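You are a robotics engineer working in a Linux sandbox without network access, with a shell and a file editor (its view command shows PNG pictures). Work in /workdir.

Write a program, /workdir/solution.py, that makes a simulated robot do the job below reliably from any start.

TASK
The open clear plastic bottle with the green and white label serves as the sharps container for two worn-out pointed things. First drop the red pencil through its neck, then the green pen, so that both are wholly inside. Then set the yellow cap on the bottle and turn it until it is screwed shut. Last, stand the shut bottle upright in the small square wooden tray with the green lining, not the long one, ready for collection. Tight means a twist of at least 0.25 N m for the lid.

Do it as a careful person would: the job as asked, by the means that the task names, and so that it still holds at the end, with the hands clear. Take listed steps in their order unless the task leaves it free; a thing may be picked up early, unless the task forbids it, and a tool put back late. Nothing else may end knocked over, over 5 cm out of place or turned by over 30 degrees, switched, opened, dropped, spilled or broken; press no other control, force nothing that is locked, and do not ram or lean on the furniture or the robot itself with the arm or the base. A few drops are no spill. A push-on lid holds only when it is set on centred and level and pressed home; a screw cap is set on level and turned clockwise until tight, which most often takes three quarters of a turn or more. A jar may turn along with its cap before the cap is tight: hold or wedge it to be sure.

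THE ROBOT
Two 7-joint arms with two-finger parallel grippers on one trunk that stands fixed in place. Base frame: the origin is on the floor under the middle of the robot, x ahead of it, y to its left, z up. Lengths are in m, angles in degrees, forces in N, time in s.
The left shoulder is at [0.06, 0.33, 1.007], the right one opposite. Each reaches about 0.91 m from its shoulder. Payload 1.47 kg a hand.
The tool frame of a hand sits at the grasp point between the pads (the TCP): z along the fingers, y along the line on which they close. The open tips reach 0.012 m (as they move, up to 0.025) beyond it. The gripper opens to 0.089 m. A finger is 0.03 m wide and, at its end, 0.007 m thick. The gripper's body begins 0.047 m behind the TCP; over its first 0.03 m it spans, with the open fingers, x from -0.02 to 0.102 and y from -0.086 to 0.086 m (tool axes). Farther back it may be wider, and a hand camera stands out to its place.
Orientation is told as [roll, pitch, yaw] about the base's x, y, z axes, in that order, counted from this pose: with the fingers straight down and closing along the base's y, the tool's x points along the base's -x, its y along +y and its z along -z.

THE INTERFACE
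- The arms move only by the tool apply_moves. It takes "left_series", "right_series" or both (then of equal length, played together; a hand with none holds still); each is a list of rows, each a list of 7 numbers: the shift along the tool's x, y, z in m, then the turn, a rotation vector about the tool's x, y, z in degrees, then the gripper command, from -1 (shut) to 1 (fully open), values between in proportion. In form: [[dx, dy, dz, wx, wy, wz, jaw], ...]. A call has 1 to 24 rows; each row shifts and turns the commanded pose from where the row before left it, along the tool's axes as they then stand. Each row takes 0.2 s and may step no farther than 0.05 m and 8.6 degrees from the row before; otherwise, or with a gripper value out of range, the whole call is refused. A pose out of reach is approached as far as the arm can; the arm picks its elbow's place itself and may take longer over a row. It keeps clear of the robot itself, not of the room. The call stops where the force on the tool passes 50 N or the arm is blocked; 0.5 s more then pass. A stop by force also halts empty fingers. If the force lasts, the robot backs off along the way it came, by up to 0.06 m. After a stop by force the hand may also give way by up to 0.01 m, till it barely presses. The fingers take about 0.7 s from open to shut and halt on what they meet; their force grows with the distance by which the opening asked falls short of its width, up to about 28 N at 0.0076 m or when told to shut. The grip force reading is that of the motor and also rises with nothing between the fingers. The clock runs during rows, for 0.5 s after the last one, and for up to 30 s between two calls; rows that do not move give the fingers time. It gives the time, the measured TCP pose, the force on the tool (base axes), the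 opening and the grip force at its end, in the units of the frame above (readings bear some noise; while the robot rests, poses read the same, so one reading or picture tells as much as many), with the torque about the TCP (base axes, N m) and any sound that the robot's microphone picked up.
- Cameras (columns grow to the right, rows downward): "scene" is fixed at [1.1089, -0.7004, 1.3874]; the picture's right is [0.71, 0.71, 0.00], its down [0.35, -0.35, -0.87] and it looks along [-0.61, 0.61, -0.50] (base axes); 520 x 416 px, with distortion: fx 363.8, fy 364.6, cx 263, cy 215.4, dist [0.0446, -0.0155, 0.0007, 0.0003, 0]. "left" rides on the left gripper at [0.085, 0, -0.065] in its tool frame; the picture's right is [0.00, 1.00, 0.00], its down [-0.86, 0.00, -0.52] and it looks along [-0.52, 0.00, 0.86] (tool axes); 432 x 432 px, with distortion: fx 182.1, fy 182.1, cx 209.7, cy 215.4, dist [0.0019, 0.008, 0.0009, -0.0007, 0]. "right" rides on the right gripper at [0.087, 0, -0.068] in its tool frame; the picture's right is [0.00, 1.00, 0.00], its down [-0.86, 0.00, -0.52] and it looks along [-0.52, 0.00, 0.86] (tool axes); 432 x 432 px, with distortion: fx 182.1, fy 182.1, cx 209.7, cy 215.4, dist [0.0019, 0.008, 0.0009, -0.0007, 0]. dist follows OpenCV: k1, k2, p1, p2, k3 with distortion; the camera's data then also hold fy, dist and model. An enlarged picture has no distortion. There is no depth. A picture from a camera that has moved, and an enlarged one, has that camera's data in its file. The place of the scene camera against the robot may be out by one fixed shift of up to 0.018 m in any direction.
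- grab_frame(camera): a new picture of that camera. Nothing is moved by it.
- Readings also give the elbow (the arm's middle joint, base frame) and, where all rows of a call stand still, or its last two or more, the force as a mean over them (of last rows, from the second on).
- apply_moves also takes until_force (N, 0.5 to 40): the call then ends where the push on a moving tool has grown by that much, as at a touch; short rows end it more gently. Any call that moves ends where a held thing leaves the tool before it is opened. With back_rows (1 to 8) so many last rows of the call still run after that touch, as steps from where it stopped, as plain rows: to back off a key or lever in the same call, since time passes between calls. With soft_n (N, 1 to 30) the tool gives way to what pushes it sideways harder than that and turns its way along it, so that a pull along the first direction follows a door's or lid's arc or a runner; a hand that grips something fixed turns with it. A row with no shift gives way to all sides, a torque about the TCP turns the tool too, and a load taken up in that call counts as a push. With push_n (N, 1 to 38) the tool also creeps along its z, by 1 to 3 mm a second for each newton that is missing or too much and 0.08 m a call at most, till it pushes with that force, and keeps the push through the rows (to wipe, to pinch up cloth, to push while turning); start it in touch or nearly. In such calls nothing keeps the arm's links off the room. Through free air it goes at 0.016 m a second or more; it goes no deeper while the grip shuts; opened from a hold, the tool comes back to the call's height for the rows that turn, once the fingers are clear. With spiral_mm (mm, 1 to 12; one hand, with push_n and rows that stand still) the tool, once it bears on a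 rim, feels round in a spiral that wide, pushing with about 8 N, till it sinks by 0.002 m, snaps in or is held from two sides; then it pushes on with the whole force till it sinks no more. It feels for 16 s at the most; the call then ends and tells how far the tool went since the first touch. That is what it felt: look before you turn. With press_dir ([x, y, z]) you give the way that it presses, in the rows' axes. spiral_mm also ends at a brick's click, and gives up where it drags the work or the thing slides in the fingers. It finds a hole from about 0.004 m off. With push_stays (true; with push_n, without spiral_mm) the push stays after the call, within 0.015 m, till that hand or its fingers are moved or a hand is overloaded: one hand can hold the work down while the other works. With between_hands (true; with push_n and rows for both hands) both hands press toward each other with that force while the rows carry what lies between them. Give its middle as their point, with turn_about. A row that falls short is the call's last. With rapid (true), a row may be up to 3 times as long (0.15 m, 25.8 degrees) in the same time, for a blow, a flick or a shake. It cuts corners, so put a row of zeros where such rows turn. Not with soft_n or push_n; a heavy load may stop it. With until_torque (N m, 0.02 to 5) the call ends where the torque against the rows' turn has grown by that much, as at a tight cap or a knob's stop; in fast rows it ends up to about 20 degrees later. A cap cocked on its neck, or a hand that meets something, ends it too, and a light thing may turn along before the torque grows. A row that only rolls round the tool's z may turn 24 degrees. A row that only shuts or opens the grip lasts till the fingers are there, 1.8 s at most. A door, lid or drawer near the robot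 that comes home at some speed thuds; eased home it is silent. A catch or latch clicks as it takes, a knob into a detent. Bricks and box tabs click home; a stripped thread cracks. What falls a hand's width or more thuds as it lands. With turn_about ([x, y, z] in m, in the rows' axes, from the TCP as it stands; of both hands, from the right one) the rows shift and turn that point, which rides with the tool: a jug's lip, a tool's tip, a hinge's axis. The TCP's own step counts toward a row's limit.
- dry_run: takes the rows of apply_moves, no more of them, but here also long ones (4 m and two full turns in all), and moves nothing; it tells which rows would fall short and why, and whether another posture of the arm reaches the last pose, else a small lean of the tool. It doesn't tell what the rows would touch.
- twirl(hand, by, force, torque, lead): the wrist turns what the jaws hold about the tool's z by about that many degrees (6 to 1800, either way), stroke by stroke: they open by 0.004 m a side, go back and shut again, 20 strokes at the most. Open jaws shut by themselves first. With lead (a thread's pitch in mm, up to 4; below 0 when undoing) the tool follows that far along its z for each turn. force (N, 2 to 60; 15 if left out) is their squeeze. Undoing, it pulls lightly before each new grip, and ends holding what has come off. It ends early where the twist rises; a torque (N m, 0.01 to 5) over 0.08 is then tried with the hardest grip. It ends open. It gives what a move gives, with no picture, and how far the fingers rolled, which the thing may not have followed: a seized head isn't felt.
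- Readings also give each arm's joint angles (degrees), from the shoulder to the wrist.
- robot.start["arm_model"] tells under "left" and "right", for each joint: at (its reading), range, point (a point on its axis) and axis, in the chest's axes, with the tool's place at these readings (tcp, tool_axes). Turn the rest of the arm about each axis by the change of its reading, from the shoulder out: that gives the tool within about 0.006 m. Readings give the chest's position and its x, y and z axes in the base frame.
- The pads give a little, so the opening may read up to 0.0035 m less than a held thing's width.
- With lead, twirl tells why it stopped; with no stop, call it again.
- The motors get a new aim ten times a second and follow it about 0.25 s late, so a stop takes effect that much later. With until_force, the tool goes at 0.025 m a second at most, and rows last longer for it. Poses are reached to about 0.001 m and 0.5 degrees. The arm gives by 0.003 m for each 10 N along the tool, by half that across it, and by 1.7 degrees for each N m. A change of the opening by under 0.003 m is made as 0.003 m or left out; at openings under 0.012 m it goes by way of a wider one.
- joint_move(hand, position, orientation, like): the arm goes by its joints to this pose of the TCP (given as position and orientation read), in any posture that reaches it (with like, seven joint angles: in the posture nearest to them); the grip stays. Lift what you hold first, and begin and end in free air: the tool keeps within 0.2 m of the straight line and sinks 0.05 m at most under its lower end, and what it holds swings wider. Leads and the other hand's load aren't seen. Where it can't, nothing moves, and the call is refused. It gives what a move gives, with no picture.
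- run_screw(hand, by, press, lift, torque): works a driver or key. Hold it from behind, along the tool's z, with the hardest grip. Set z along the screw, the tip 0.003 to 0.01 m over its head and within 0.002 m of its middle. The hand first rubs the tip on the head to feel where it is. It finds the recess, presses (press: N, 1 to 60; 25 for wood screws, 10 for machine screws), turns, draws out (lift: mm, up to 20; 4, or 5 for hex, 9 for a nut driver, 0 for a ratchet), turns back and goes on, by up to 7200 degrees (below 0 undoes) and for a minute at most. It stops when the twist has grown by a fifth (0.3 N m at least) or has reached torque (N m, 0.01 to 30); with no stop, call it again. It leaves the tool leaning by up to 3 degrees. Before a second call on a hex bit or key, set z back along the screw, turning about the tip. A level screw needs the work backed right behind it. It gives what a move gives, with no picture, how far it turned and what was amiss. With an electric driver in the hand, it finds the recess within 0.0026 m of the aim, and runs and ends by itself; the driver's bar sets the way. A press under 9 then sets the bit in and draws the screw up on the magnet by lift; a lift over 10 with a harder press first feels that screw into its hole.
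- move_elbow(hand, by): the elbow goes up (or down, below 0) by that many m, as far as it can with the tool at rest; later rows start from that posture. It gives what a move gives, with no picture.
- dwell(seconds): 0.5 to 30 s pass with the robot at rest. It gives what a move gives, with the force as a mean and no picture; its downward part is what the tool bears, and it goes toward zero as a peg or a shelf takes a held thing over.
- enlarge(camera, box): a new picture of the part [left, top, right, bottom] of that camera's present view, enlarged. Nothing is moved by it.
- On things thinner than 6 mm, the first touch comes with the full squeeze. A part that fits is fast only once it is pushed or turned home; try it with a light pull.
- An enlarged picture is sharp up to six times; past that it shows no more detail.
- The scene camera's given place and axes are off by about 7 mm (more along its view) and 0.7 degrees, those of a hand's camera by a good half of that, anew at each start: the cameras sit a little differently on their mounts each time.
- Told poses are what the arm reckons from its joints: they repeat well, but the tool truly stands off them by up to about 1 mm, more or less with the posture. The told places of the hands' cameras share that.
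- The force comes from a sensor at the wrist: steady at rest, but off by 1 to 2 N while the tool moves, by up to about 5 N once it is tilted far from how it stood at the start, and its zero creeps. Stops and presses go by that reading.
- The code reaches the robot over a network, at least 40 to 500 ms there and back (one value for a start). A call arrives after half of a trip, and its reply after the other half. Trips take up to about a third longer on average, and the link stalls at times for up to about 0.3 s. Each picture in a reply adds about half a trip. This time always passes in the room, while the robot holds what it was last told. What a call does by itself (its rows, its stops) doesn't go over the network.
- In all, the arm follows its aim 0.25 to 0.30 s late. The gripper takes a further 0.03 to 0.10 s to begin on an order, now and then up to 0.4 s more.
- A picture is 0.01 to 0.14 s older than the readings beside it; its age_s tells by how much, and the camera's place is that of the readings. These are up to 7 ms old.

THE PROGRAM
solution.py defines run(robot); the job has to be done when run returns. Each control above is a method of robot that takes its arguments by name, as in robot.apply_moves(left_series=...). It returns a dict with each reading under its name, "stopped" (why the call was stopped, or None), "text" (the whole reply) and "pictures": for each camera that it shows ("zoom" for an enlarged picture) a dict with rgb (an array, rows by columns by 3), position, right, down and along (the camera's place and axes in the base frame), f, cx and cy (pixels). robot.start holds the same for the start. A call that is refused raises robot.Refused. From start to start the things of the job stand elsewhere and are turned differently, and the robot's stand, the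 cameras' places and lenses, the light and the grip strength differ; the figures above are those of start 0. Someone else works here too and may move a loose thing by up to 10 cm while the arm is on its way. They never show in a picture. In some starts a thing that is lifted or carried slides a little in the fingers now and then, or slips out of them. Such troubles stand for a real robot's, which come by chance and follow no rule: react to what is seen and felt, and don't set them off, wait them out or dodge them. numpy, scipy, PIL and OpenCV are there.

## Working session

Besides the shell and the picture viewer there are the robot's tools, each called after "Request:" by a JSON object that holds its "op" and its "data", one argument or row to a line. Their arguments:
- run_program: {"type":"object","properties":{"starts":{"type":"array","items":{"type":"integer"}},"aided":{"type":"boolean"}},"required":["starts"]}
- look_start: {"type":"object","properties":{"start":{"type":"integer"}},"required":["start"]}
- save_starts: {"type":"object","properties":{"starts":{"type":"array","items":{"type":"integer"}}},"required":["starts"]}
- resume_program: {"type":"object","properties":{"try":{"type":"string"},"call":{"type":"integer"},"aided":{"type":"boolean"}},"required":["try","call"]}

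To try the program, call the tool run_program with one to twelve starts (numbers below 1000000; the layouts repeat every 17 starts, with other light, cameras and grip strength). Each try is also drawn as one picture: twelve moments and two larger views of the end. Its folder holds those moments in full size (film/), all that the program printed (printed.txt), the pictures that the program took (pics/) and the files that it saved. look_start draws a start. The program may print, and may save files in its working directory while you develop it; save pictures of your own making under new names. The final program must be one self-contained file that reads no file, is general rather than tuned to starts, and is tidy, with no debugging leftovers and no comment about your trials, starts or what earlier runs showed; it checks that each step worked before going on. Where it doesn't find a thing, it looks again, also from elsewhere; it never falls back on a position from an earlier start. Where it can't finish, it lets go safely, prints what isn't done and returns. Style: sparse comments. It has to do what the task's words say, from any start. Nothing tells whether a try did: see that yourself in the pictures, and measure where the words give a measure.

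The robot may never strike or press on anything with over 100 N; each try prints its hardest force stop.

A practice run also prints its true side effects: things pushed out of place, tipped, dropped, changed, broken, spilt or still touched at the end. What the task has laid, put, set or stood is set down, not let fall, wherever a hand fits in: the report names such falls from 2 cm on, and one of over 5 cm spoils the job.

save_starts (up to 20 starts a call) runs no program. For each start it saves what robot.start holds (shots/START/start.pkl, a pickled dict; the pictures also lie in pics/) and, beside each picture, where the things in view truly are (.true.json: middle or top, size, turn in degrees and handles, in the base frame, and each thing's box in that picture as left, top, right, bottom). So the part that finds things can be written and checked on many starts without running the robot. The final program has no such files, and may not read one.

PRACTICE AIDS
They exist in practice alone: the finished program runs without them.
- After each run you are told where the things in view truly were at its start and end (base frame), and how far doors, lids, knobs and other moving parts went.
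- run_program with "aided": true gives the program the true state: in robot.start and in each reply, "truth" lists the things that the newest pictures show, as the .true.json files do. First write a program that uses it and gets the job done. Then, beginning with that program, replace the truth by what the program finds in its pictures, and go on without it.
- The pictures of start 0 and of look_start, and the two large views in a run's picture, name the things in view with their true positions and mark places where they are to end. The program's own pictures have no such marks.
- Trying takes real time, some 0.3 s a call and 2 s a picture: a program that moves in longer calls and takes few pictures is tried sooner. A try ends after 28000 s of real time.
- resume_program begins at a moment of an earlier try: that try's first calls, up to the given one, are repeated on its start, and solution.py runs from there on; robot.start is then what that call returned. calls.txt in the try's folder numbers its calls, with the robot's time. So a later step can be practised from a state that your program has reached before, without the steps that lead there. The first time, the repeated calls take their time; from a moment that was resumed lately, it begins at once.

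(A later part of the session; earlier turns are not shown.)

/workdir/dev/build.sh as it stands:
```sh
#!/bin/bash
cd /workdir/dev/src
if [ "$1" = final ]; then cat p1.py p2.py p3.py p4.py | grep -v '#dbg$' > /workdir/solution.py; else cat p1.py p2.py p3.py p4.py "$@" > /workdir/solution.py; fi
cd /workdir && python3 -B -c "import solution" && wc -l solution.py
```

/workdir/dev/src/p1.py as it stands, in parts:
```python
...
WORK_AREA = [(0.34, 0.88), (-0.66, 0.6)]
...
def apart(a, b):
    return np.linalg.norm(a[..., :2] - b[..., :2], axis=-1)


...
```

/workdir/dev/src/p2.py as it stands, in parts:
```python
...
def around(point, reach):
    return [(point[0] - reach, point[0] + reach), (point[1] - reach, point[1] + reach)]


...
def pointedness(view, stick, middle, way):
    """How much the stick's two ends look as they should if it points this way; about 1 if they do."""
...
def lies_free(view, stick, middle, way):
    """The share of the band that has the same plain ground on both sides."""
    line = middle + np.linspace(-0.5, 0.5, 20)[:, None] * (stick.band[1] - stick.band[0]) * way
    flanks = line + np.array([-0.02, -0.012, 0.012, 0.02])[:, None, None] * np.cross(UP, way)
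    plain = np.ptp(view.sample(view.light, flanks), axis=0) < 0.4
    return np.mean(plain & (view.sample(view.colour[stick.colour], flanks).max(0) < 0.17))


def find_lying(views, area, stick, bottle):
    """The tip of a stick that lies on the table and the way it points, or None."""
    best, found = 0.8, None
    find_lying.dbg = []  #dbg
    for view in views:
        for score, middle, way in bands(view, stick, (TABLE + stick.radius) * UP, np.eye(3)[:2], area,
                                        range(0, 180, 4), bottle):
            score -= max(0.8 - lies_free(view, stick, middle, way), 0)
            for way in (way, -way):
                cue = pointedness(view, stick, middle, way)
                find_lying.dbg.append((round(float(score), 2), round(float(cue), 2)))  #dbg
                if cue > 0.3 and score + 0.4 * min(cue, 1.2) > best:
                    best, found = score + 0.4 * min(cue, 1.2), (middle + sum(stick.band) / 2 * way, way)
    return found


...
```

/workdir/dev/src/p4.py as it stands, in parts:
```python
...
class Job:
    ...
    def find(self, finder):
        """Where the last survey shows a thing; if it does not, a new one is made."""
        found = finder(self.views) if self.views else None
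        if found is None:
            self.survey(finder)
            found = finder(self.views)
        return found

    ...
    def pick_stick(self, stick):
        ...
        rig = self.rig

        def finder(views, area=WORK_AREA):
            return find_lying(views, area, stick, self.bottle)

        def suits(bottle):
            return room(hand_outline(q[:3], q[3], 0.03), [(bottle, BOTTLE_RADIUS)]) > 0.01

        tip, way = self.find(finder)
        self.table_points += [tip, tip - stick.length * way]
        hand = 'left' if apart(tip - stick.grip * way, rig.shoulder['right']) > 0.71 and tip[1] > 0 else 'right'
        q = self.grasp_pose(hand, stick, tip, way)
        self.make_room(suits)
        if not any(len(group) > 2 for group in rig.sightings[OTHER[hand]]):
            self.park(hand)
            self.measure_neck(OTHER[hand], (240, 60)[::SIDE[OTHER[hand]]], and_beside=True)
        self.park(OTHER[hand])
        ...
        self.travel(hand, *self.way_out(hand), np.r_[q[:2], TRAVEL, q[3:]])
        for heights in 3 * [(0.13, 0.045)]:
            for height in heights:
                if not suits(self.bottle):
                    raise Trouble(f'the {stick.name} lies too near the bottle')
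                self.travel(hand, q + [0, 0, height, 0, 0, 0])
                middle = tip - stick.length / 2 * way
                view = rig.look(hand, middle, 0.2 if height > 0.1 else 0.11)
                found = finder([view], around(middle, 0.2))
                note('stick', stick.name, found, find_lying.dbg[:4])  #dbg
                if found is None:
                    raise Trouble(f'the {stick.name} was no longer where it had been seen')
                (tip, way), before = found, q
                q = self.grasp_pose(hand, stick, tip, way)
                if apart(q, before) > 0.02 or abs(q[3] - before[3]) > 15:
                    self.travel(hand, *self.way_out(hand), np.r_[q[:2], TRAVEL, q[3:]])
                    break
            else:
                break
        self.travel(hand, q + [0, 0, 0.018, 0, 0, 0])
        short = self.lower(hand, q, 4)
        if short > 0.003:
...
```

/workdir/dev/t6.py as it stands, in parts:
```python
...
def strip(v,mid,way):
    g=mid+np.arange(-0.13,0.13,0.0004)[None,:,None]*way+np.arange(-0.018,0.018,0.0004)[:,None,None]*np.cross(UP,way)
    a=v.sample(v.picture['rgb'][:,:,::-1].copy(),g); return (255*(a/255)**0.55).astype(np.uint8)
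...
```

```bash
cd /workdir/dev/src && python3 - <<'E'
s=open('p2.py').read()
s=s.replace("axis=0) < 0.4","axis=0) < 0.8").replace("[-0.02, -0.012, 0.012, 0.02]","[-0.021, -0.013, 0.013, 0.021]")
s=s.replace("def find_lying(views, area, stick, bottle):","def find_lying(views, area, stick, bottle, last_tip=None):")
s=s.replace("""                cue = pointedness(view, stick, middle, way)
""","""                tip, cue = middle + sum(stick.band) / 2 * way, pointedness(view, stick, middle, way)
                if last_tip is not None and apart(tip, last_tip) < 0.015:
                    cue = max(cue, 0.5)
""")
s=s.replace("(middle + sum(stick.band) / 2 * way, way)\n    return found","(tip, way)\n    return found")
open('p2.py','w').write(s)
s=open('p4.py').read()
s=s.replace("""        def finder(views, area=WORK_AREA):
            return find_lying(views, area, stick, self.bottle)

""","")
s=s.replace("tip, way = self.find(finder)","tip, way = self.find(lambda views: find_lying(views, WORK_AREA, stick, self.bottle))")
s=s.replace("found = finder([view], around(middle, 0.2))","found = find_lying([view], around(middle, 0.2), stick, self.bottle, tip)")
open('p4.py','w').write(s)
E
cd ..; python3 t5.py | cut -c1-150 | egrep '^( 0|22|    )'; ./build.sh
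```

```text
 0 all| pencil vis 1 [(1.0, 1.51), (1.0, -0.33)] d [-2.  2.] a 0.2| pen vis 1 [(0.91, 1.75), (0.91, -0.76)] d [-3.  1.] a -1.3
     2| pencil vis 0 [(0.67, 0.0), (0.67, 0.0)] -| pen vis 1 [(0.96, 1.55), (0.96, -0.68)] d [-0. -4.] a -0.8
    10| pencil vis 1 [(0.88, -0.24), (0.88, -0.45)] -| pen vis 0 [] -
    11| pencil vis 0 [(0.01, -0.06), (-0.05, 0.01)] -| pen vis 0 [(0.91, 0.0), (0.91, 0.0)] -
    14| pencil vis 0 [(0.93, 0.0), (0.93, 0.0)] -| pen vis 0 [(0.8, 0.0), (0.8, 0.0)] -
    15| pencil vis 0 [(0.93, 0.0), (0.93, 0.0)] -| pen vis 1 [(0.97, 1.54), (0.97, -0.9)] d [ 3. -4.] a -0.9
22 all| pencil vis 1 [(1.0, 0.79), (1.0, 0.68)] d [ 0. -8.] a -0.3| pen vis 1 [(0.82, 0.86), (0.41, 0.12)] d [-5.  4.] a -0.9
1089 solution.py
```

Request:
{"op": "run_program", "data": {
  "starts": [0,2,7,11]
}}

```text
start 0: the program ran to its end; ended at 444 s after 295 calls; force stops 0; side effects: water tipped; water was dropped, not set down; picture: runs/009_start0/film.png
truly, at the start (base frame, m): pencil middle [0.446, -0.298, 0.754], turned 65.0 degrees; water bottle middle [0.489, 0.134, 0.856], turned 25.0 degrees; pen middle [0.603, -0.491, 0.755], turned 164.0 degrees; weighing tray top [0.626, 0.301, 0.755], turned -93.0 degrees
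truly, at the end (base frame, m): pencil middle [0.533, 0.167, 0.763], turned -105.0 degrees; water bottle middle [0.533, 0.185, 0.781], turned -16.0 degrees; pen middle [0.519, 0.156, 0.76], turned -106.0 degrees; weighing tray top [0.626, 0.301, 0.755], turned -93.0 degrees; lid middle [0.561, 0.284, 0.78], turned 164.0 degrees; weighing tray middle [0.626, 0.301, 0.758], turned -93.0 degrees; sponge middle [0.75, 0.315, 0.766]
truly, parts that move: clock rocker turns from -6 (shut) to 6 (open) degrees: -6 at the start, -6 to -6 on the way, -6 at the end; clock start button slides from 0 (shut) to 3 (open) mm: -0 at the start, -0 to -0 on the way, -0 at the end; clock minutes button slides from 0 (shut) to 3 (open) mm: -0 at the start, -0 to -0 on the way, -0 at the end; clock reset button slides from 0 (shut) to 3 (open) mm: -0 at the start, -0 to -0 on the way, -0 at the end; clock power switch slides from 0 (shut) to 14 (open) mm: 14 at the start, 14 to 14 on the way, 14 at the end; battery lid catch slides from 0 (shut) to 9 (open) mm: 0 at the start, 0 to 0 on the way, 0 at the end; battery lid turns from 0 (shut) to 88 (open) degrees: -0 at the start, -0 to -0 on the way, -0 at the end; ink pad lid turns from 0 (shut) to 130 (open) degrees: -0 at the start, -0 to -0 on the way, -0 at the end
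Could not drop the pencil in: the right arm was blocked.
Could not screw the cap on: the cap did not go over the neck.
Could not screw the cap on: the cap would not get tight.
Not done: screw the cap on, stand the bottle in the tray.

start 2: the program ran to its end; ended at 114 s after 60 calls; force stops 0; side effects: none; picture: runs/009_start2/film.png
truly, at the start (base frame, m): pencil middle [0.618, 0.032, 0.754], turned -151.0 degrees; water bottle middle [0.636, -0.135, 0.856], turned -13.0 degrees; pen middle [0.615, -0.325, 0.755], turned 104.0 degrees; weighing tray top [0.586, 0.314, 0.755], turned 156.0 degrees
truly, at the end (base frame, m): pencil middle [0.635, -0.13, 0.84], turned -80.0 degrees; water bottle middle [0.636, -0.135, 0.856], turned -13.0 degrees; pen middle [0.615, -0.325, 0.755], turned 104.0 degrees; weighing tray top [0.586, 0.314, 0.755], turned 156.0 degrees; weighing tray middle [0.586, 0.314, 0.758], turned 156.0 degrees
truly, parts that move: clock rocker turns from -6 (shut) to 6 (open) degrees: -6 at the start, -6 to -6 on the way, -6 at the end; clock minutes button slides from 0 (shut) to 3 (open) mm: -0 at the start, -0 to -0 on the way, -0 at the end; clock start button slides from 0 (shut) to 3 (open) mm: -0 at the start, -0 to -0 on the way, -0 at the end; battery lid turns from 0 (shut) to 88 (open) degrees: -0 at the start, -0 to -0 on the way, -0 at the end; battery lid catch slides from 0 (shut) to 9 (open) mm: 0 at the start, 0 to 0 on the way, 0 at the end; clock reset button slides from 0 (shut) to 3 (open) mm: -0 at the start, -0 to -0 on the way, -0 at the end; ink pad lid turns from 0 (shut) to 130 (open) degrees: -0 at the start, -0 to -0 on the way, -0 at the end; clock power switch slides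 from 0 (shut) to 14 (open) mm: 14 at the start, 14 to 14 on the way, 14 at the end
Could not drop the pencil in: the pencil is not in the fingers.
Could not drop the pencil in: the pencil sticks out of the neck.
Not done: drop the pencil in, drop the pen in, screw the cap on, stand the bottle in the tray.

start 7: the program ran to its end; ended at 362 s after 238 calls; force stops 0; side effects: water tipped; water was dropped, not set down; picture: runs/009_start7/film.png
truly, at the start (base frame, m): pencil middle [0.65, -0.119, 0.754], turned 100.0 degrees; water bottle middle [0.524, 0.022, 0.856], turned -62.0 degrees; pen middle [0.573, -0.432, 0.755], turned -51.0 degrees; weighing tray top [0.581, 0.299, 0.755], turned 8.0 degrees
truly, at the end (base frame, m): pencil middle [0.595, 0.103, 0.765], turned -110.0 degrees; water bottle middle [0.594, 0.121, 0.781], turned -22.0 degrees; pen middle [0.586, 0.1, 0.761], turned -111.0 degrees; weighing tray top [0.581, 0.299, 0.755], turned 8.0 degrees; lid middle [0.632, 0.217, 0.78], turned 158.0 degrees; weighing tray middle [0.581, 0.299, 0.758], turned 8.0 degrees
truly, parts that move: clock rocker turns from -6 (shut) to 6 (open) degrees: -6 at the start, -6 to -6 on the way, -6 at the end; clock start button slides from 0 (shut) to 3 (open) mm: -0 at the start, -0 to -0 on the way, -0 at the end; clock reset button slides from 0 (shut) to 3 (open) mm: -0 at the start, -0 to -0 on the way, -0 at the end; clock minutes button slides from 0 (shut) to 3 (open) mm: -0 at the start, -0 to -0 on the way, -0 at the end; clock power switch slides from 0 (shut) to 14 (open) mm: 14 at the start, 14 to 14 on the way, 14 at the end; battery lid turns from 0 (shut) to 88 (open) degrees: -0 at the start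, -0 to -0 on the way, -0 at the end; battery lid catch slides from 0 (shut) to 9 (open) mm: 0 at the start, 0 to 0 on the way, 0 at the end; ink pad lid turns from 0 (shut) to 130 (open) degrees: -0 at the start, -0 to -0 on the way, -0 at the end
Could not screw the cap on: the cap did not go over the neck.
Could not screw the cap on: the cap would not get tight.
Not done: screw the cap on, stand the bottle in the tray.

start 11: the program ran to its end; ended at 36 s after 28 calls; force stops 0; side effects: none; picture: runs/009_start11/film.png
truly, at the start (base frame, m): pencil middle [0.634, -0.031, 0.754], turned 91.0 degrees; water bottle middle [0.563, -0.049, 0.856], turned 59.0 degrees; pen middle [0.658, -0.509, 0.755], turned 14.0 degrees; weighing tray top [0.639, 0.199, 0.755], turned 94.0 degrees
truly, at the end (base frame, m): pencil middle [0.634, -0.031, 0.754], turned 91.0 degrees; water bottle middle [0.563, -0.049, 0.856], turned 59.0 degrees; pen middle [0.658, -0.509, 0.755], turned 14.0 degrees; weighing tray top [0.639, 0.199, 0.755], turned 94.0 degrees
truly, parts that move: clock rocker turns from -6 (shut) to 6 (open) degrees: -6 at the start, -6 to -6 on the way, -6 at the end; clock minutes button slides from 0 (shut) to 3 (open) mm: -0 at the start, -0 to -0 on the way, -0 at the end; clock start button slides from 0 (shut) to 3 (open) mm: -0 at the start, -0 to -0 on the way, -0 at the end
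Could not drop the pencil in: there is no bare place for the bottle.
Could not drop the pencil in: there is no bare place for the bottle.
Not done: drop the pencil in, drop the pen in, screw the cap on, stand the bottle in the tray.
```

```bash
cd /workdir; cat > dev/lg.py <<'E'
import sys,re
f=sys.argv[1]; a=float(sys.argv[2]) if len(sys.argv)>2 else 0; b=float(sys.argv[3]) if len(sys.argv)>3 else 1e9; allm=len(sys.argv)>4
for l in open(f'/workdir/runs/{f}/log.txt'):
    t=float(l.split('#')[0])
    if not a<=t<=b: continue
    if ' move ' in l and not allm and l.strip().endswith(']'): continue
    print(re.sub(r'\s+',' ',l.replace('array','').replace('np.float32','').replace('np.float64',''))[:230])
E
python3 dev/lg.py 009_start7 0 260
```

```text
2.4#5 survey [0.5245 0.0234 0.9475] [0. 0.2626] 
16.6#9 near left find_ring 0.01 [0.5252 0.0276 0.9475] [0.2539] 0.8444444444444444 0.0013005372735472986 
21.1#12 near left find_ring 0.01 [0.5218 0.0193 0.9475] [0.2019] 0.8222222222222222 0.0010496395054358373 
24.1#14 near left find_ring 0.01 [0.5145 0.0204 0.9475] [0.3815] 0.8 0.00040499383578365087 
24.1#14 calib left [2.1 2.4 3.6] [-0.18 0.3 0.18] cost 3.8 [0.5234 0.0234 0.9475] [ 0.1 0.1 -0.1 -0.2 -0. -0.1 0.2 -0.2 0.4] 
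31.8#18 stick pencil (([ 0.6332, -0.0342, 0.7538]), ([-0.1682, 0.9858, 0. ])) [(1.0, 1.36), (1.0, -0.77), (0.64, -3.29), (0.64, 0.05)] 
33.7#20 stick pencil (([ 0.6325, -0.0335, 0.7538]), ([-0.169 , 0.9856, 0. ])) [(1.0, 1.21), (1.0, -0.82), (0.63, -3.49), (0.63, -0.05)] 
39.9#24 picked -9.999999999998899e-05 0.0067 [0.0, -0.1, 1.2] 
54.8#29 near left find_ring 0.01 [0.5233 0.0227 0.9475] [0.3725] 0.8888888888888888 0.0008176157539209338 
56.5#31 held 0.9 0.7592592592592593 [ 0.1043 -0. 0.0248] [ 1. -0. 0.0044] 
56.5#31 ring [0.5218 0.0232 0.9475] [0.5233 0.0227 0.9475] 
61.3#34 held 0.79 0.6851851851851852 [0.1044 0. 0.0234] [ 1. 0. -0.0002] 
61.3#34 inserted 0.0002454072775217586 [0.5211 0.0232 0.9475] [0.5233 0.0227 0.9475] [0.5229 0.0209 0.9131] [0.523 0.0213 0.963 ] 
63.1#35 ['heard: thud'] 
64.8#37 after 0.05046509 0.025830766 
67.9#38 DONE drop the pencil in 
76.2#42 stick pen (([ 0.6205, -0.4887, 0.755 ]), ([ 0.6135, -0.7897, -0. ])) [(0.97, -0.8), (0.97, 0.95), (0.43, 0.02), (0.43, -1.04)] 
78.2#44 stick pen (([ 0.6203, -0.4881, 0.755 ]), ([ 0.6134, -0.7897, -0. ])) [(0.97, -0.88), (0.97, 0.97), (0.43, 0.18), (0.43, 0.0)] 
83.8#48 picked -0.00019999999999997797 0.0115 [-0.1, -0.1, -0.2] 
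94.2#52 near left find_ring 0.01 [0.5238 0.0229 0.9475] [0.3602] 0.8444444444444444 0.0006823432616071348 
95.9#54 held 0.54 0.6111111111111112 [0.0989 0. 0.0184] [ 1. -0. -0.0056] 
95.9#54 ring [0.5215 0.0235 0.9475] [0.5238 0.0229 0.9475] 
100.6#57 held 0.56 0.48148148148148145 [ 0.1008 -0. 0.0189] [ 1. -0. -0.0031] 
100.6#57 inserted -0.0002523484296956813 [0.5222 0.0233 0.9475] [0.5238 0.0229 0.9475] [0.5239 0.023 0.9107] [0.5241 0.023 0.963 ] 
102.4#58 ['heard: thud'] 
104.1#60 after -0.08662519 -0.12769665 
107.2#61 DONE drop the pen in 
112.7#65 near left find_ring 0.01 [0.5234 0.0227 0.9475] [0.3419] 0.8222222222222222 0.0008860852640616198 
116.1#68 near left find_ring 0.01 [0.5237 0.0227 0.9475] [0.3639] 0.8444444444444444 0.0008047928992568278 
118.8#71 near left find_ring 0.01 [0.5229 0.0228 0.9475] [0.3569] 0.8444444444444444 0.000746914146412761 
124.0#74 hold 0.0609 [0.5, 0.2, 0.1] 
130.7#77 near left find_cap 0.01 [0.6299 0.1713 0.75 ] [0.4272] 0.9555555555555556 0.0005828665179040857 
132.7#79 near left find_cap 0.01 [0.6295 0.1709 0.75 ] [0.2491] 1.0 0.0005854275140506931 
138.6#83 cap picked 0.0313 [-0.0007 0.0008 0.0006 0.3577 -0.3089 0.0677] 
142.9#86 near left find_ring 0.01 [0.5228 0.0232 0.9475] [0.3571] 0.8666666666666667 0.0003365689475824435 
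147.2#89 near left find_ring 0.01 [0.5235 0.0247 0.9475] [0.3542] 0.9555555555555556 0.0002850510042117896 
147.2#89 calib left [1.7 2.6 3.1] [-0.17 0.34 0.24] cost 5.9 [0.5232 0.024 0.9475] [ 0.3 -0.2 -0.2 -0.3 0.2 -0.2] 
147.2#90 held cap [-0.0001 0.0003 0.0275] 0.9777777777777777 0.000875596641990572 
151.9#94 move left [0.523, 0.024, 0.978, 306.7, 0.0, 0.0] miss [0.5, -0.1, 9.1, 0.0, 0.2, 0.0] j [77, 23, -53, 93, 19, 73, 147] stopped in row 4 (left hand): the force on the tool changed by as much as was asked; the commanded pos
151.9#94 seated 0.009099999999999997 [0.5232 0.0237 0.9876] [-0.2, -0.5, 1.1] 
151.9#94 TROUBLE screw the cap on the cap did not go over the neck 
184.7#108 survey [0.5241 0.0239 0.9475] [0.2025 0.225 ] 
201.1#113 near left find_ring 0.01 [0.5231 0.0238 0.9475] [0.3562] 0.8888888888888888 0.000811287978165191 
204.6#116 near left find_ring 0.01 [0.5231 0.0236 0.9475] [0.348] 0.9333333333333333 0.0008553004666931872 
207.2#119 near left find_ring 0.01 [0.5233 0.0238 0.9475] [0.3596] 0.9111111111111111 0.0008856886408944415 
212.5#122 hold 0.0609 [0.2, 0.3, 0.0] 
219.2#125 near left find_cap 0.01 [0.6321 0.1711 0.75 ] [0.4498] 1.0 0.0007502589295917328 
221.1#127 near left find_cap 0.01 None [0.2818] 0.37777777777777777 0.0044288160863362935 
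221.1#128 near left find_cap 0.13 [0.6324 0.1702 0.75 ] [0.2936] 0.9777777777777777 0.0007768290041005988 
226.9#132 cap picked 0.0313 [ 0.0001 -0. -0.0004 -0.1924 0. 0. ] 
231.1#135 near left find_ring 0.01 [0.5235 0.0248 0.9475] [0.292] 0.9111111111111111 0.00034649114245509296 
235.3#138 near left find_ring 0.01 [0.5238 0.0255 0.9475] [0.341] 0.9333333333333333 0.00034824454015151894 
235.3#138 calib left [1.5 2.6 2.8] [-0.17 0.35 0.26] cost 6.5 [0.5236 0.0251 0.9475] [ 0.2 -0.1 -0.1 -0.2 0.1 -0.1] 
235.3#139 held cap [0.0015 0.0002 0.0275] 1.0 0.00025492283062559655 
240.4#143 move left [0.524, 0.024, 0.978, 306.701, 0.0, 0.0] miss [-0.0, -0.0, 5.1, -0.0, 0.1, -0.2] j [57, 18, -27, 94, 9, 70, 154] stopped in row 4 (left hand): the force on the tool changed by as much as was asked; the commande
240.4#143 seated 0.005099999999999993 [0.5242 0.0238 0.9836] [0.3, -0.1, 0.3] 
245.9#144 turn [ 0.5242 0.0237 0.9822 186.7002 -0.076 -0.2103] [-1.2, 0.1, 5.3] [-0.05, 0.16, 0.03] 0.0313 None 
251.5#145 turn [ 0.5242 0.0241 0.981 66.8998 -0.1704 -0.1447] [-0.5, 0.0, 3.5] [0.12, 0.14, 0.04] 0.0313 None 
252.8#146 turn [ 0.5239 0.0241 0.9809 57.5998 -0.2224 0.0227] [0.1, 0.2, 0.7] [0.0, 0.11, -0.17] 0.0313 stopped in row 4 (left hand): the torque grew by the amount asked; the commanded pose is now the measured one 
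253.9#147 turn [ 0.5244 0.0242 0.9808 55.3999 -0.1391 -0.0255] [0.5, 0.1, 0.7] [0.0, 0.04, -0.22] 0.0313 stopped in row 2 (left hand): the torque grew by the amount asked; the commanded pose is now the measured one 
255.1#148 turn [ 0.5244 0.0243 0.9808 53.2999 -0.1399 -0.0204] [-0.2, -0.1, 0.9] [0.01, 0.05, -0.26] 0.0313 stopped in row 2 (left hand): the torque grew by the amount asked; the commanded pose is now the measured one 
256.2#149 turn [ 0.5245 0.0245 0.9808 51.6998 -0.2024 -0.095 ] [0.0, -0.5, 0.3] [0.05, 0.05, -0.25] 0.0313 stopped in row 2 (left hand): the torque grew by the amount asked; the commanded pose is now the measured one 
257.3#150 turn [ 0.5247 0.0248 0.9807 49.8998 -0.2053 -0.0886] [0.0, -0.3, 0.5] [0.05, 0.04, -0.24] 0.0313 stopped in row 2 (left hand): the torque grew by the amount asked; the commanded pose is now the measured one 
258.4#151 turn [ 0.5246 0.0248 0.9807 48.2998 -0.2077 -0.0828] [-0.3, 0.0, 0.6] [0.03, 0.03, -0.34] 0.0313 stopped in row 2 (left hand): the torque grew by the amount asked; the commanded pose is now the measured one 
259.5#152 turn [ 0.5248 0.0248 0.9807 46.2997 -0.2828 -0.0064] [-0.5, 0.3, 1.0] [0.0, 0.05, -0.34] 0.0313 stopped in row 2 (left hand): the torque grew by the amount asked; the commanded pose is now the measured one 
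```

```bash
cd /workdir/dev/src; cat p1.py p2.py
```

```text
"""Drop the pencil and the pen into the bottle, screw its cap on and stand it in the square tray."""
from collections import namedtuple

import cv2
import numpy as np
from scipy import ndimage
from scipy.optimize import least_squares
from scipy.spatial.transform import Rotation

HANDS = ('left', 'right')
SIDE = {'left': 1, 'right': -1}
OTHER = {'left': 'right', 'right': 'left'}
UP = np.array([0.0, 0.0, 1.0])
POINT_DOWN = np.diag([-1.0, 1.0, -1.0])
FULL_GAP = 0.0889

TABLE = 0.75
WORK_AREA = [(0.34, 0.88), (-0.66, 0.6)]
TRAVEL = TABLE + 0.28
BOTTLE_RADIUS = 0.032
MOUTH = TABLE + 0.213
RING_RADIUS, RING = 0.0152, TABLE + 0.1975
CAP_RADIUS, CAP_HEIGHT = 0.01555, 0.012
TRAY_HALF, TRAY_FLOOR, TRAY_RIM = 0.037, TABLE + 0.005, TABLE + 0.016
TIGHT = 0.36
ATTEMPTS = 2

# Distances run from the tip; band is the coloured part of the barrel.
Stick = namedtuple('Stick', 'name colour length radius band grip')
PENCIL = Stick('pencil', 'red', 0.172, 0.0038, (0.014, 0.149), 0.1)
PEN = Stick('pen', 'green', 0.142, 0.005, (0.053, 0.135), 0.1)


def note(*a):  #dbg
    with open('log.txt', 'a') as f: print(f'{note.time:.1f}#{note.calls}', *a, file=f)  #dbg
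note.time, note.calls = 0, 0  #dbg
np.set_printoptions(precision=4, suppress=True, linewidth=200)  #dbg
class Trouble(Exception):
    """A step could not be done."""


def heading(degrees):
    a = np.radians(degrees)
    return np.stack([np.cos(a), np.sin(a), np.zeros_like(a)], -1)


def bearing(vector):
    return np.degrees(np.arctan2(vector[1], vector[0]))


def wrap(degrees):
    return (degrees + 180) % 360 - 180


def at(point, z):
    return np.array([point[0], point[1], z])


def apart(a, b):
    return np.linalg.norm(a[..., :2] - b[..., :2], axis=-1)


def pose(point, yaw, lean=0.0, toward=0.0):
    """Position, yaw, and the fingers' lean out of the plumb line as a level vector in degrees."""
    return np.r_[point, yaw, lean * heading(toward)[:2]]


def swing(lean):
    return Rotation.from_rotvec([lean[1], -lean[0], 0], degrees=True).as_matrix()


def tool_axes(q):
    return swing(q[4:]) @ Rotation.from_euler('z', q[3], degrees=True).as_matrix() @ POINT_DOWN


class View:
    """An undistorted picture with its camera's corrected place and its colour maps."""

    def __init__(self, picture, mount, white):
        self.picture = picture
        self.told_axes = np.array([picture[k] for k in ('right', 'down', 'along')], float).T
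        self.eye, self.axes = self.camera(mount)
        rgb = cv2.GaussianBlur((picture['rgb'] / white).astype(np.float32), (0, 0), 0.7)
        r, g, b = cv2.split(rgb)
        self.light = np.log(rgb.mean(2) + 6)
        level = np.maximum(r, g) + 8
        self.colour = {'yellow': (np.minimum(r, g) - b - np.maximum(r - 1.4 * g, 0)) / level,
                       'red': (r - g - np.abs(g - b)) / level,
                       'green': (g - np.maximum(r, b)) / level}

    def camera(self, mount):
        return (self.picture['position'] + self.told_axes @ mount[:3],
                self.told_axes @ Rotation.from_rotvec(mount[3:]).as_matrix())

    def project(self, points):
        seen = (points - self.eye) @ self.axes
        depth = np.maximum(seen[..., 2:], 1e-3)
        return self.picture['f'] * seen[..., :2] / depth + [self.picture['cx'], self.picture['cy']]

    def shows(self, points):
        pixels = self.project(points)
        return np.all((pixels > 1) & (pixels < np.array(self.light.shape[::-1]) - 2), -1)

    def sample(self, image, points):
        """The image's values at a two-dimensional array of points in the room."""
        pixels = self.project(points).astype(np.float32)
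        return np.vstack([cv2.remap(image, part, None, cv2.INTER_LINEAR, borderMode=cv2.BORDER_REPLICATE)
                          for part in np.array_split(pixels, len(pixels) // 30000 + 1)])

    def pixel_size(self, point):
        return np.linalg.norm(point - self.eye) / self.picture['f']


def level_grid(area, z, step):
    x, y = np.meshgrid(np.arange(*area[0], step), np.arange(*area[1], step), indexing='ij')
    return np.stack([x, y, np.full_like(x, z)], -1)


def around(point, reach):
    return [(point[0] - reach, point[0] + reach), (point[1] - reach, point[1] + reach)]


def fit_outline(view, image, outline, guess, spans, plane=UP):
    """Fits a flat outline(parameters) -> (points, outward normals) to where the image falls off outward.

    Gives the parameters and the share of the outline that lies on a clear edge.
    """
    guess = np.r_[guess, 0.0]
    for span in spans:
        points, outward = outline(guess[:-1])
        normals = np.cross(np.cross(plane, outward), points - view.eye)
        normals *= (np.sign((normals * outward).sum(1)) / np.linalg.norm(normals, axis=1))[:, None]
        pixel = view.pixel_size(points[0])
        span = max(span, 2.5 * pixel)
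        steps = guess[-1] + np.linspace(span, -span, 61)
        profiles = view.sample(image, points[:, None] + steps[:, None] * normals[:, None])
        rise = ndimage.gaussian_filter1d(np.maximum.accumulate(profiles, 1), 4, axis=1, order=1, mode='nearest')
        edges = points + steps[rise.argmax(1), None] * normals
        weight = np.clip(rise.max(1) / 0.006, 0, 1) * view.shows(points)
        scale = max(span / 6, pixel / 2)

        # The last parameter takes up blur and rounded corners, which swell the outline evenly.
        def misfit(p, start=guess):
            off = ((outline(p[:-1])[0] - edges) * normals).sum(1) + p[-1]
            return np.r_[weight * off / scale, 10 * (p - start), p[-1] / 0.001]

        guess = least_squares(misfit, guess, loss='cauchy', x_scale=0.001).x
    view.swell = guess[-1]  #dbg
    view.share = np.mean((np.abs(misfit(guess)[:len(weight)]) < 2) & (weight > 0.6))  #dbg
    return guess[:-1], np.mean((np.abs(misfit(guess)[:len(weight)]) < 2) & (weight > 0.6))


def near_arc(view, centres, radius, z, spread, count):
    """Points and outward normals on the camera's side of level circles."""
    facing = bearing((view.eye - centres).T)
    normals = heading(np.asarray(facing)[..., None] + np.linspace(-spread, spread, count))
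    return (centres * [1, 1, 0] + z * UP)[..., None, :] + radius * normals, normals


def fit_round(view, centre, radius, z, spread=88):
    """The centre of a yellow cylinder's lower edge from its near arc, or None."""
    normals = near_arc(view, centre, radius, z, spread, 45)[1]
    found, share = fit_outline(view, view.colour['yellow'], lambda c: (at(c, z) + radius * normals, normals),
                               centre[:2], (0.003, 0.0015, 0.001))
    return at(found, z) if share > 0.5 else None


def ring_scores(view, centres):
    yellow = view.colour['yellow']
    band = view.sample(yellow, near_arc(view, centres, RING_RADIUS - 0.0005, RING + 0.002, 100, 20)[0])
    beyond = view.sample(yellow, near_arc(view, centres, RING_RADIUS + 0.004, RING - 0.001, 100, 20)[0])
    contrast = (band - np.maximum(beyond, 0.05)).reshape(-1, 5, 4).mean(2)
    return (contrast.mean(1) + contrast.min(1)) / 2


def cap_scores(view, centres):
    yellow = view.colour['yellow']
    face = view.sample(yellow, near_arc(view, centres, 0.6 * CAP_RADIUS, TABLE + CAP_HEIGHT, 160, 9)[0])
    beyond = near_arc(view, centres, CAP_RADIUS + 0.006, TABLE, 165, 12)[0]
    beyond[:, [0, 1, 2, 9, 10, 11], 2] += CAP_HEIGHT
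    return (face.mean(1) + face.min(1)) / 2 - np.sort(np.maximum(view.sample(yellow, beyond), 0.05), 1)[:, 6:].mean(1)


def best_place(views, scores, area, z, step):
    """Where the views together agree most with a yellow pattern, with the best view's score and that view."""
    grid = level_grid(area, z, step).reshape(-1, 3)
    table = np.zeros((len(views), len(grid)))
    for view, line in zip(views, table):
        size = 2 * int(0.017 / view.pixel_size(grid.mean(0))) + 3
        close = view.sample(cv2.dilate(view.colour['yellow'], np.ones((size, size))), grid[:, None])[:, 0]
        worth = view.shows(grid) & (close > 0.2)
        if worth.any():
            line[worth] = np.maximum(scores(view, grid[worth]), 0)
    best = table.sum(0).argmax()
    best_place.score = table[:, best]  #dbg
    return grid[best], table[:, best].max(), views[table[:, best].argmax()]


def find_ring(views, area):
    """The bottle's axis, from the yellow ring on its neck."""
    place, score, view = best_place(views, ring_scores, area, RING, 0.0015)
    return fit_round(view, place, RING_RADIUS, RING) if score > 0.12 else None


def find_cap(views, area):
    place, score, view = best_place(views, cap_scores, area, TABLE, 0.0025)
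    return fit_round(view, place, CAP_RADIUS, TABLE) if score > 0.15 else None


def square(centre, yaw, half, z, count):
    """Points and outward normals along the four sides of a level square."""
    normals = np.repeat(heading(yaw + np.arange(0, 360, 90)), count, 0)
    along = np.tile(np.linspace(-0.75, 0.75, count), 4)[:, None] * np.cross(UP, normals)
    return at(centre, z) + half * (normals + along), normals


def along_sides(view, colour, places, yaw, half, z):
    points = places[:, None] * [1, 1, 0] + square((0, 0), yaw, half, z, 5)[0]
    return view.sample(view.colour[colour], points).reshape(-1, 4, 5).mean(2)


def rim_contrast(view, places, yaw):
    """How clearly each side of the tray's wooden rim stands out, were the tray at these places."""
    return (along_sides(view, 'yellow', places, yaw, TRAY_HALF + 0.003, TRAY_RIM)
            - along_sides(view, 'yellow', places, yaw, TRAY_HALF + 0.018, TRAY_RIM))


def find_tray(views, area):
    """The middle of the empty small tray: a green square with a wooden rim on all four sides."""
    best = (0.09, None, None, None)
    grid = level_grid(area, TRAY_FLOOR, 0.003).reshape(-1, 3)
    for view in views:
        inside = grid[:, None] + 0.022 * heading(np.arange(0, 360, 45))
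        lining = np.sort(view.sample(view.colour['green'], inside), 1)[:, 1]
        places = grid[(lining > 0.05) & view.shows(inside).all(1)]
        for yaw in range(0, 90, 6) if len(places) else ():
            rim = rim_contrast(view, places, yaw)
            green = along_sides(view, 'green', places, yaw, 0.026, TRAY_FLOOR)
            score = np.minimum(rim.min(1), 0.1) + rim.mean(1) / 2 + np.minimum(green.min(1) - 0.1, 0)
            if score.max() > best[0]:
                best = (score.max(), view, places[score.argmax()], yaw)
    find_tray.dbg = best  #dbg
    _, view, centre, yaw = best
    if view is None:
        return None

    def lining_edge(p):
        points, normals = square(p, np.degrees(p[2] / TRAY_HALF), TRAY_HALF, TRAY_FLOOR, 12)
        points[((view.eye - points) * normals).sum(1) > 0, 2] = TRAY_RIM
        return points, normals

    found, share = fit_outline(view, view.colour['green'], lining_edge, np.r_[centre[:2], np.radians(yaw) * TRAY_HALF],
                               (0.005, 0.003, 0.002))
    return at(found, TRAY_FLOOR) if share > 0.6 else None


def behind_bottle(view, points, bottle):
    """Which points the bottle's labelled body stands in front of."""
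    hidden = np.zeros(points.shape[:-1], bool)
    for z in np.arange(TABLE + 0.04, TABLE + 0.14, 0.015):
        crossing = points + (view.eye - points) * (z - points[..., 2:]) / (view.eye[2] - points[..., 2:])
        hidden |= np.linalg.norm((crossing - bottle)[..., :2], axis=-1) < BOTTLE_RADIUS + 0.008
    return hidden


def bands(view, stick, origin, axes, extent, angles, bottle=None):
    """The likeliest places of a stick's coloured band in the plane of two axes: score, middle and direction."""
    step, half = 0.0015, (stick.band[1] - stick.band[0]) / 2
    grid = origin + level_grid(extent, 0, step)[..., :2] @ axes
    colour = view.sample(view.colour[stick.colour], grid)
    thin = cv2.morphologyEx(cv2.GaussianBlur(colour, (0, 0), 0.8), cv2.MORPH_TOPHAT,
                            cv2.getStructuringElement(cv2.MORPH_ELLIPSE, (15, 15)))
    thin = np.clip(np.minimum(thin - 0.05, 2 * colour) / 0.22, 0, 1) * view.shows(grid)
    if bottle is not None:
        thin *= ~behind_bottle(view, grid, bottle)
    size = int((half + 0.015) / step)
    offsets = np.stack(np.mgrid[-size:size + 1, -size:size + 1], -1) * step
    scores = []
    for angle in angles:
        along, across = (np.abs(offsets @ heading(angle + a)[:2]) for a in (0, 90))
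        band = (along < half) & (across < 0.002)
        flanks = (along < half) & (across > 0.009) & (across < 0.02)
        ends = (along > half + 0.003) & (along < half + 0.012) & (across < 0.002)
        kernel = band / band.sum() - 2 * flanks / flanks.sum() - 0.3 * ends / ends.sum()
        scores.append(cv2.filter2D(thin, -1, kernel.astype(np.float32), borderType=cv2.BORDER_CONSTANT))
    score, angle = np.max(scores, 0), np.array(angles)[np.argmax(scores, 0)]

    def edge(p):
        along, across = (heading(np.degrees(p[2] / half) + a)[:2] @ axes for a in (0, 90))
        run = np.linspace(-0.95, 0.95, 24)[:, None] * half * along
        cut = np.linspace(-0.4, 0.4, 3)[:, None] * stick.radius * across
        points = np.vstack([run + stick.radius * across, run - stick.radius * across, cut + half * along, cut - half * along])
        return origin + p[:2] @ axes + points, np.repeat([across, -across, along, -along], [24, 24, 3, 3], 0)

    for _ in range(4):
        peak = np.unravel_index(score.argmax(), score.shape)
        if score[peak] < 0.25:
            return
        guess = np.r_[axes @ (grid[peak] - origin), np.radians(angle[peak]) * half]
        p = fit_outline(view, view.colour[stick.colour], edge, guess, (0.004, 0.002), np.cross(*axes))[0]
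        yield score[peak], origin + p[:2] @ axes, heading(np.degrees(p[2] / half))[:2] @ axes
        score[np.linalg.norm(grid - grid[peak], axis=-1) < 0.04] = 0


def pointedness(view, stick, middle, way):
    """How much the stick's two ends look as they should if it points this way; about 1 if they do."""
    tip = middle + sum(stick.band) / 2 * way

    def ridge(image, start, end):
        line = tip - np.linspace(start, end, 8)[:, None] * way
        strip = view.sample(image, line + np.array([0, -0.01, 0.01])[:, None, None] * np.cross(UP, way)).mean(1)
        return strip[0] - strip[1:].mean()

    if not view.shows(np.array([tip - 0.008 * way, tip - stick.band[1] * way])).all():
        return 0
    if stick is PENCIL:
        red = view.colour['red']
        return (ridge(view.colour['yellow'], 0.005, 0.012) + ridge(red, 0.164, 0.17) - ridge(red, 0.153, 0.159)
                - max(ridge(red, -0.012, 0.004), 0)) / 0.3
    return (ridge(view.light, 0.008, 0.017) - ridge(view.light, 0.045, 0.051)) / 0.6


def lies_free(view, stick, middle, way):
    """The share of the band that has the same plain ground on both sides."""
    line = middle + np.linspace(-0.5, 0.5, 20)[:, None] * (stick.band[1] - stick.band[0]) * way
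    flanks = line + np.array([-0.021, -0.013, 0.013, 0.021])[:, None, None] * np.cross(UP, way)
    plain = np.ptp(view.sample(view.light, flanks), axis=0) < 0.8
    return np.mean(plain & (view.sample(view.colour[stick.colour], flanks).max(0) < 0.17))


def find_lying(views, area, stick, bottle, last_tip=None):
    """The tip of a stick that lies on the table and the way it points, or None."""
    best, found = 0.8, None
    find_lying.dbg = []  #dbg
    for view in views:
        for score, middle, way in bands(view, stick, (TABLE + stick.radius) * UP, np.eye(3)[:2], area,
                                        range(0, 180, 4), bottle):
            score -= max(0.8 - lies_free(view, stick, middle, way), 0)
            for way in (way, -way):
                tip, cue = middle + sum(stick.band) / 2 * way, pointedness(view, stick, middle, way)
                if last_tip is not None and apart(tip, last_tip) < 0.015:
                    cue = max(cue, 0.5)
                find_lying.dbg.append((round(float(score), 2), round(float(cue), 2)))  #dbg
                if cue > 0.3 and score + 0.4 * min(cue, 1.2) > best:
                    best, found = score + 0.4 * min(cue, 1.2), (tip, way)
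    return found


def bare_reach(views, area):
    """A grid on the table and how far the table is bare about each of its points."""
    step = 0.0025
    grid = level_grid(area, TABLE, step)
    bare = np.zeros(grid.shape[:2], bool)
    for view in views:
        slopes = [ndimage.gaussian_gradient_magnitude(view.sample(image, grid), 1.2) / limit
                  for image, limit in ((view.light, 0.06), (view.colour['green'], 0.025), (view.colour['yellow'], 0.03))]
        bare |= ndimage.binary_erosion((np.max(slopes, 0) < 1) & view.shows(grid), iterations=3)
    return grid, (ndimage.distance_transform_edt(bare) + 3) * step
```

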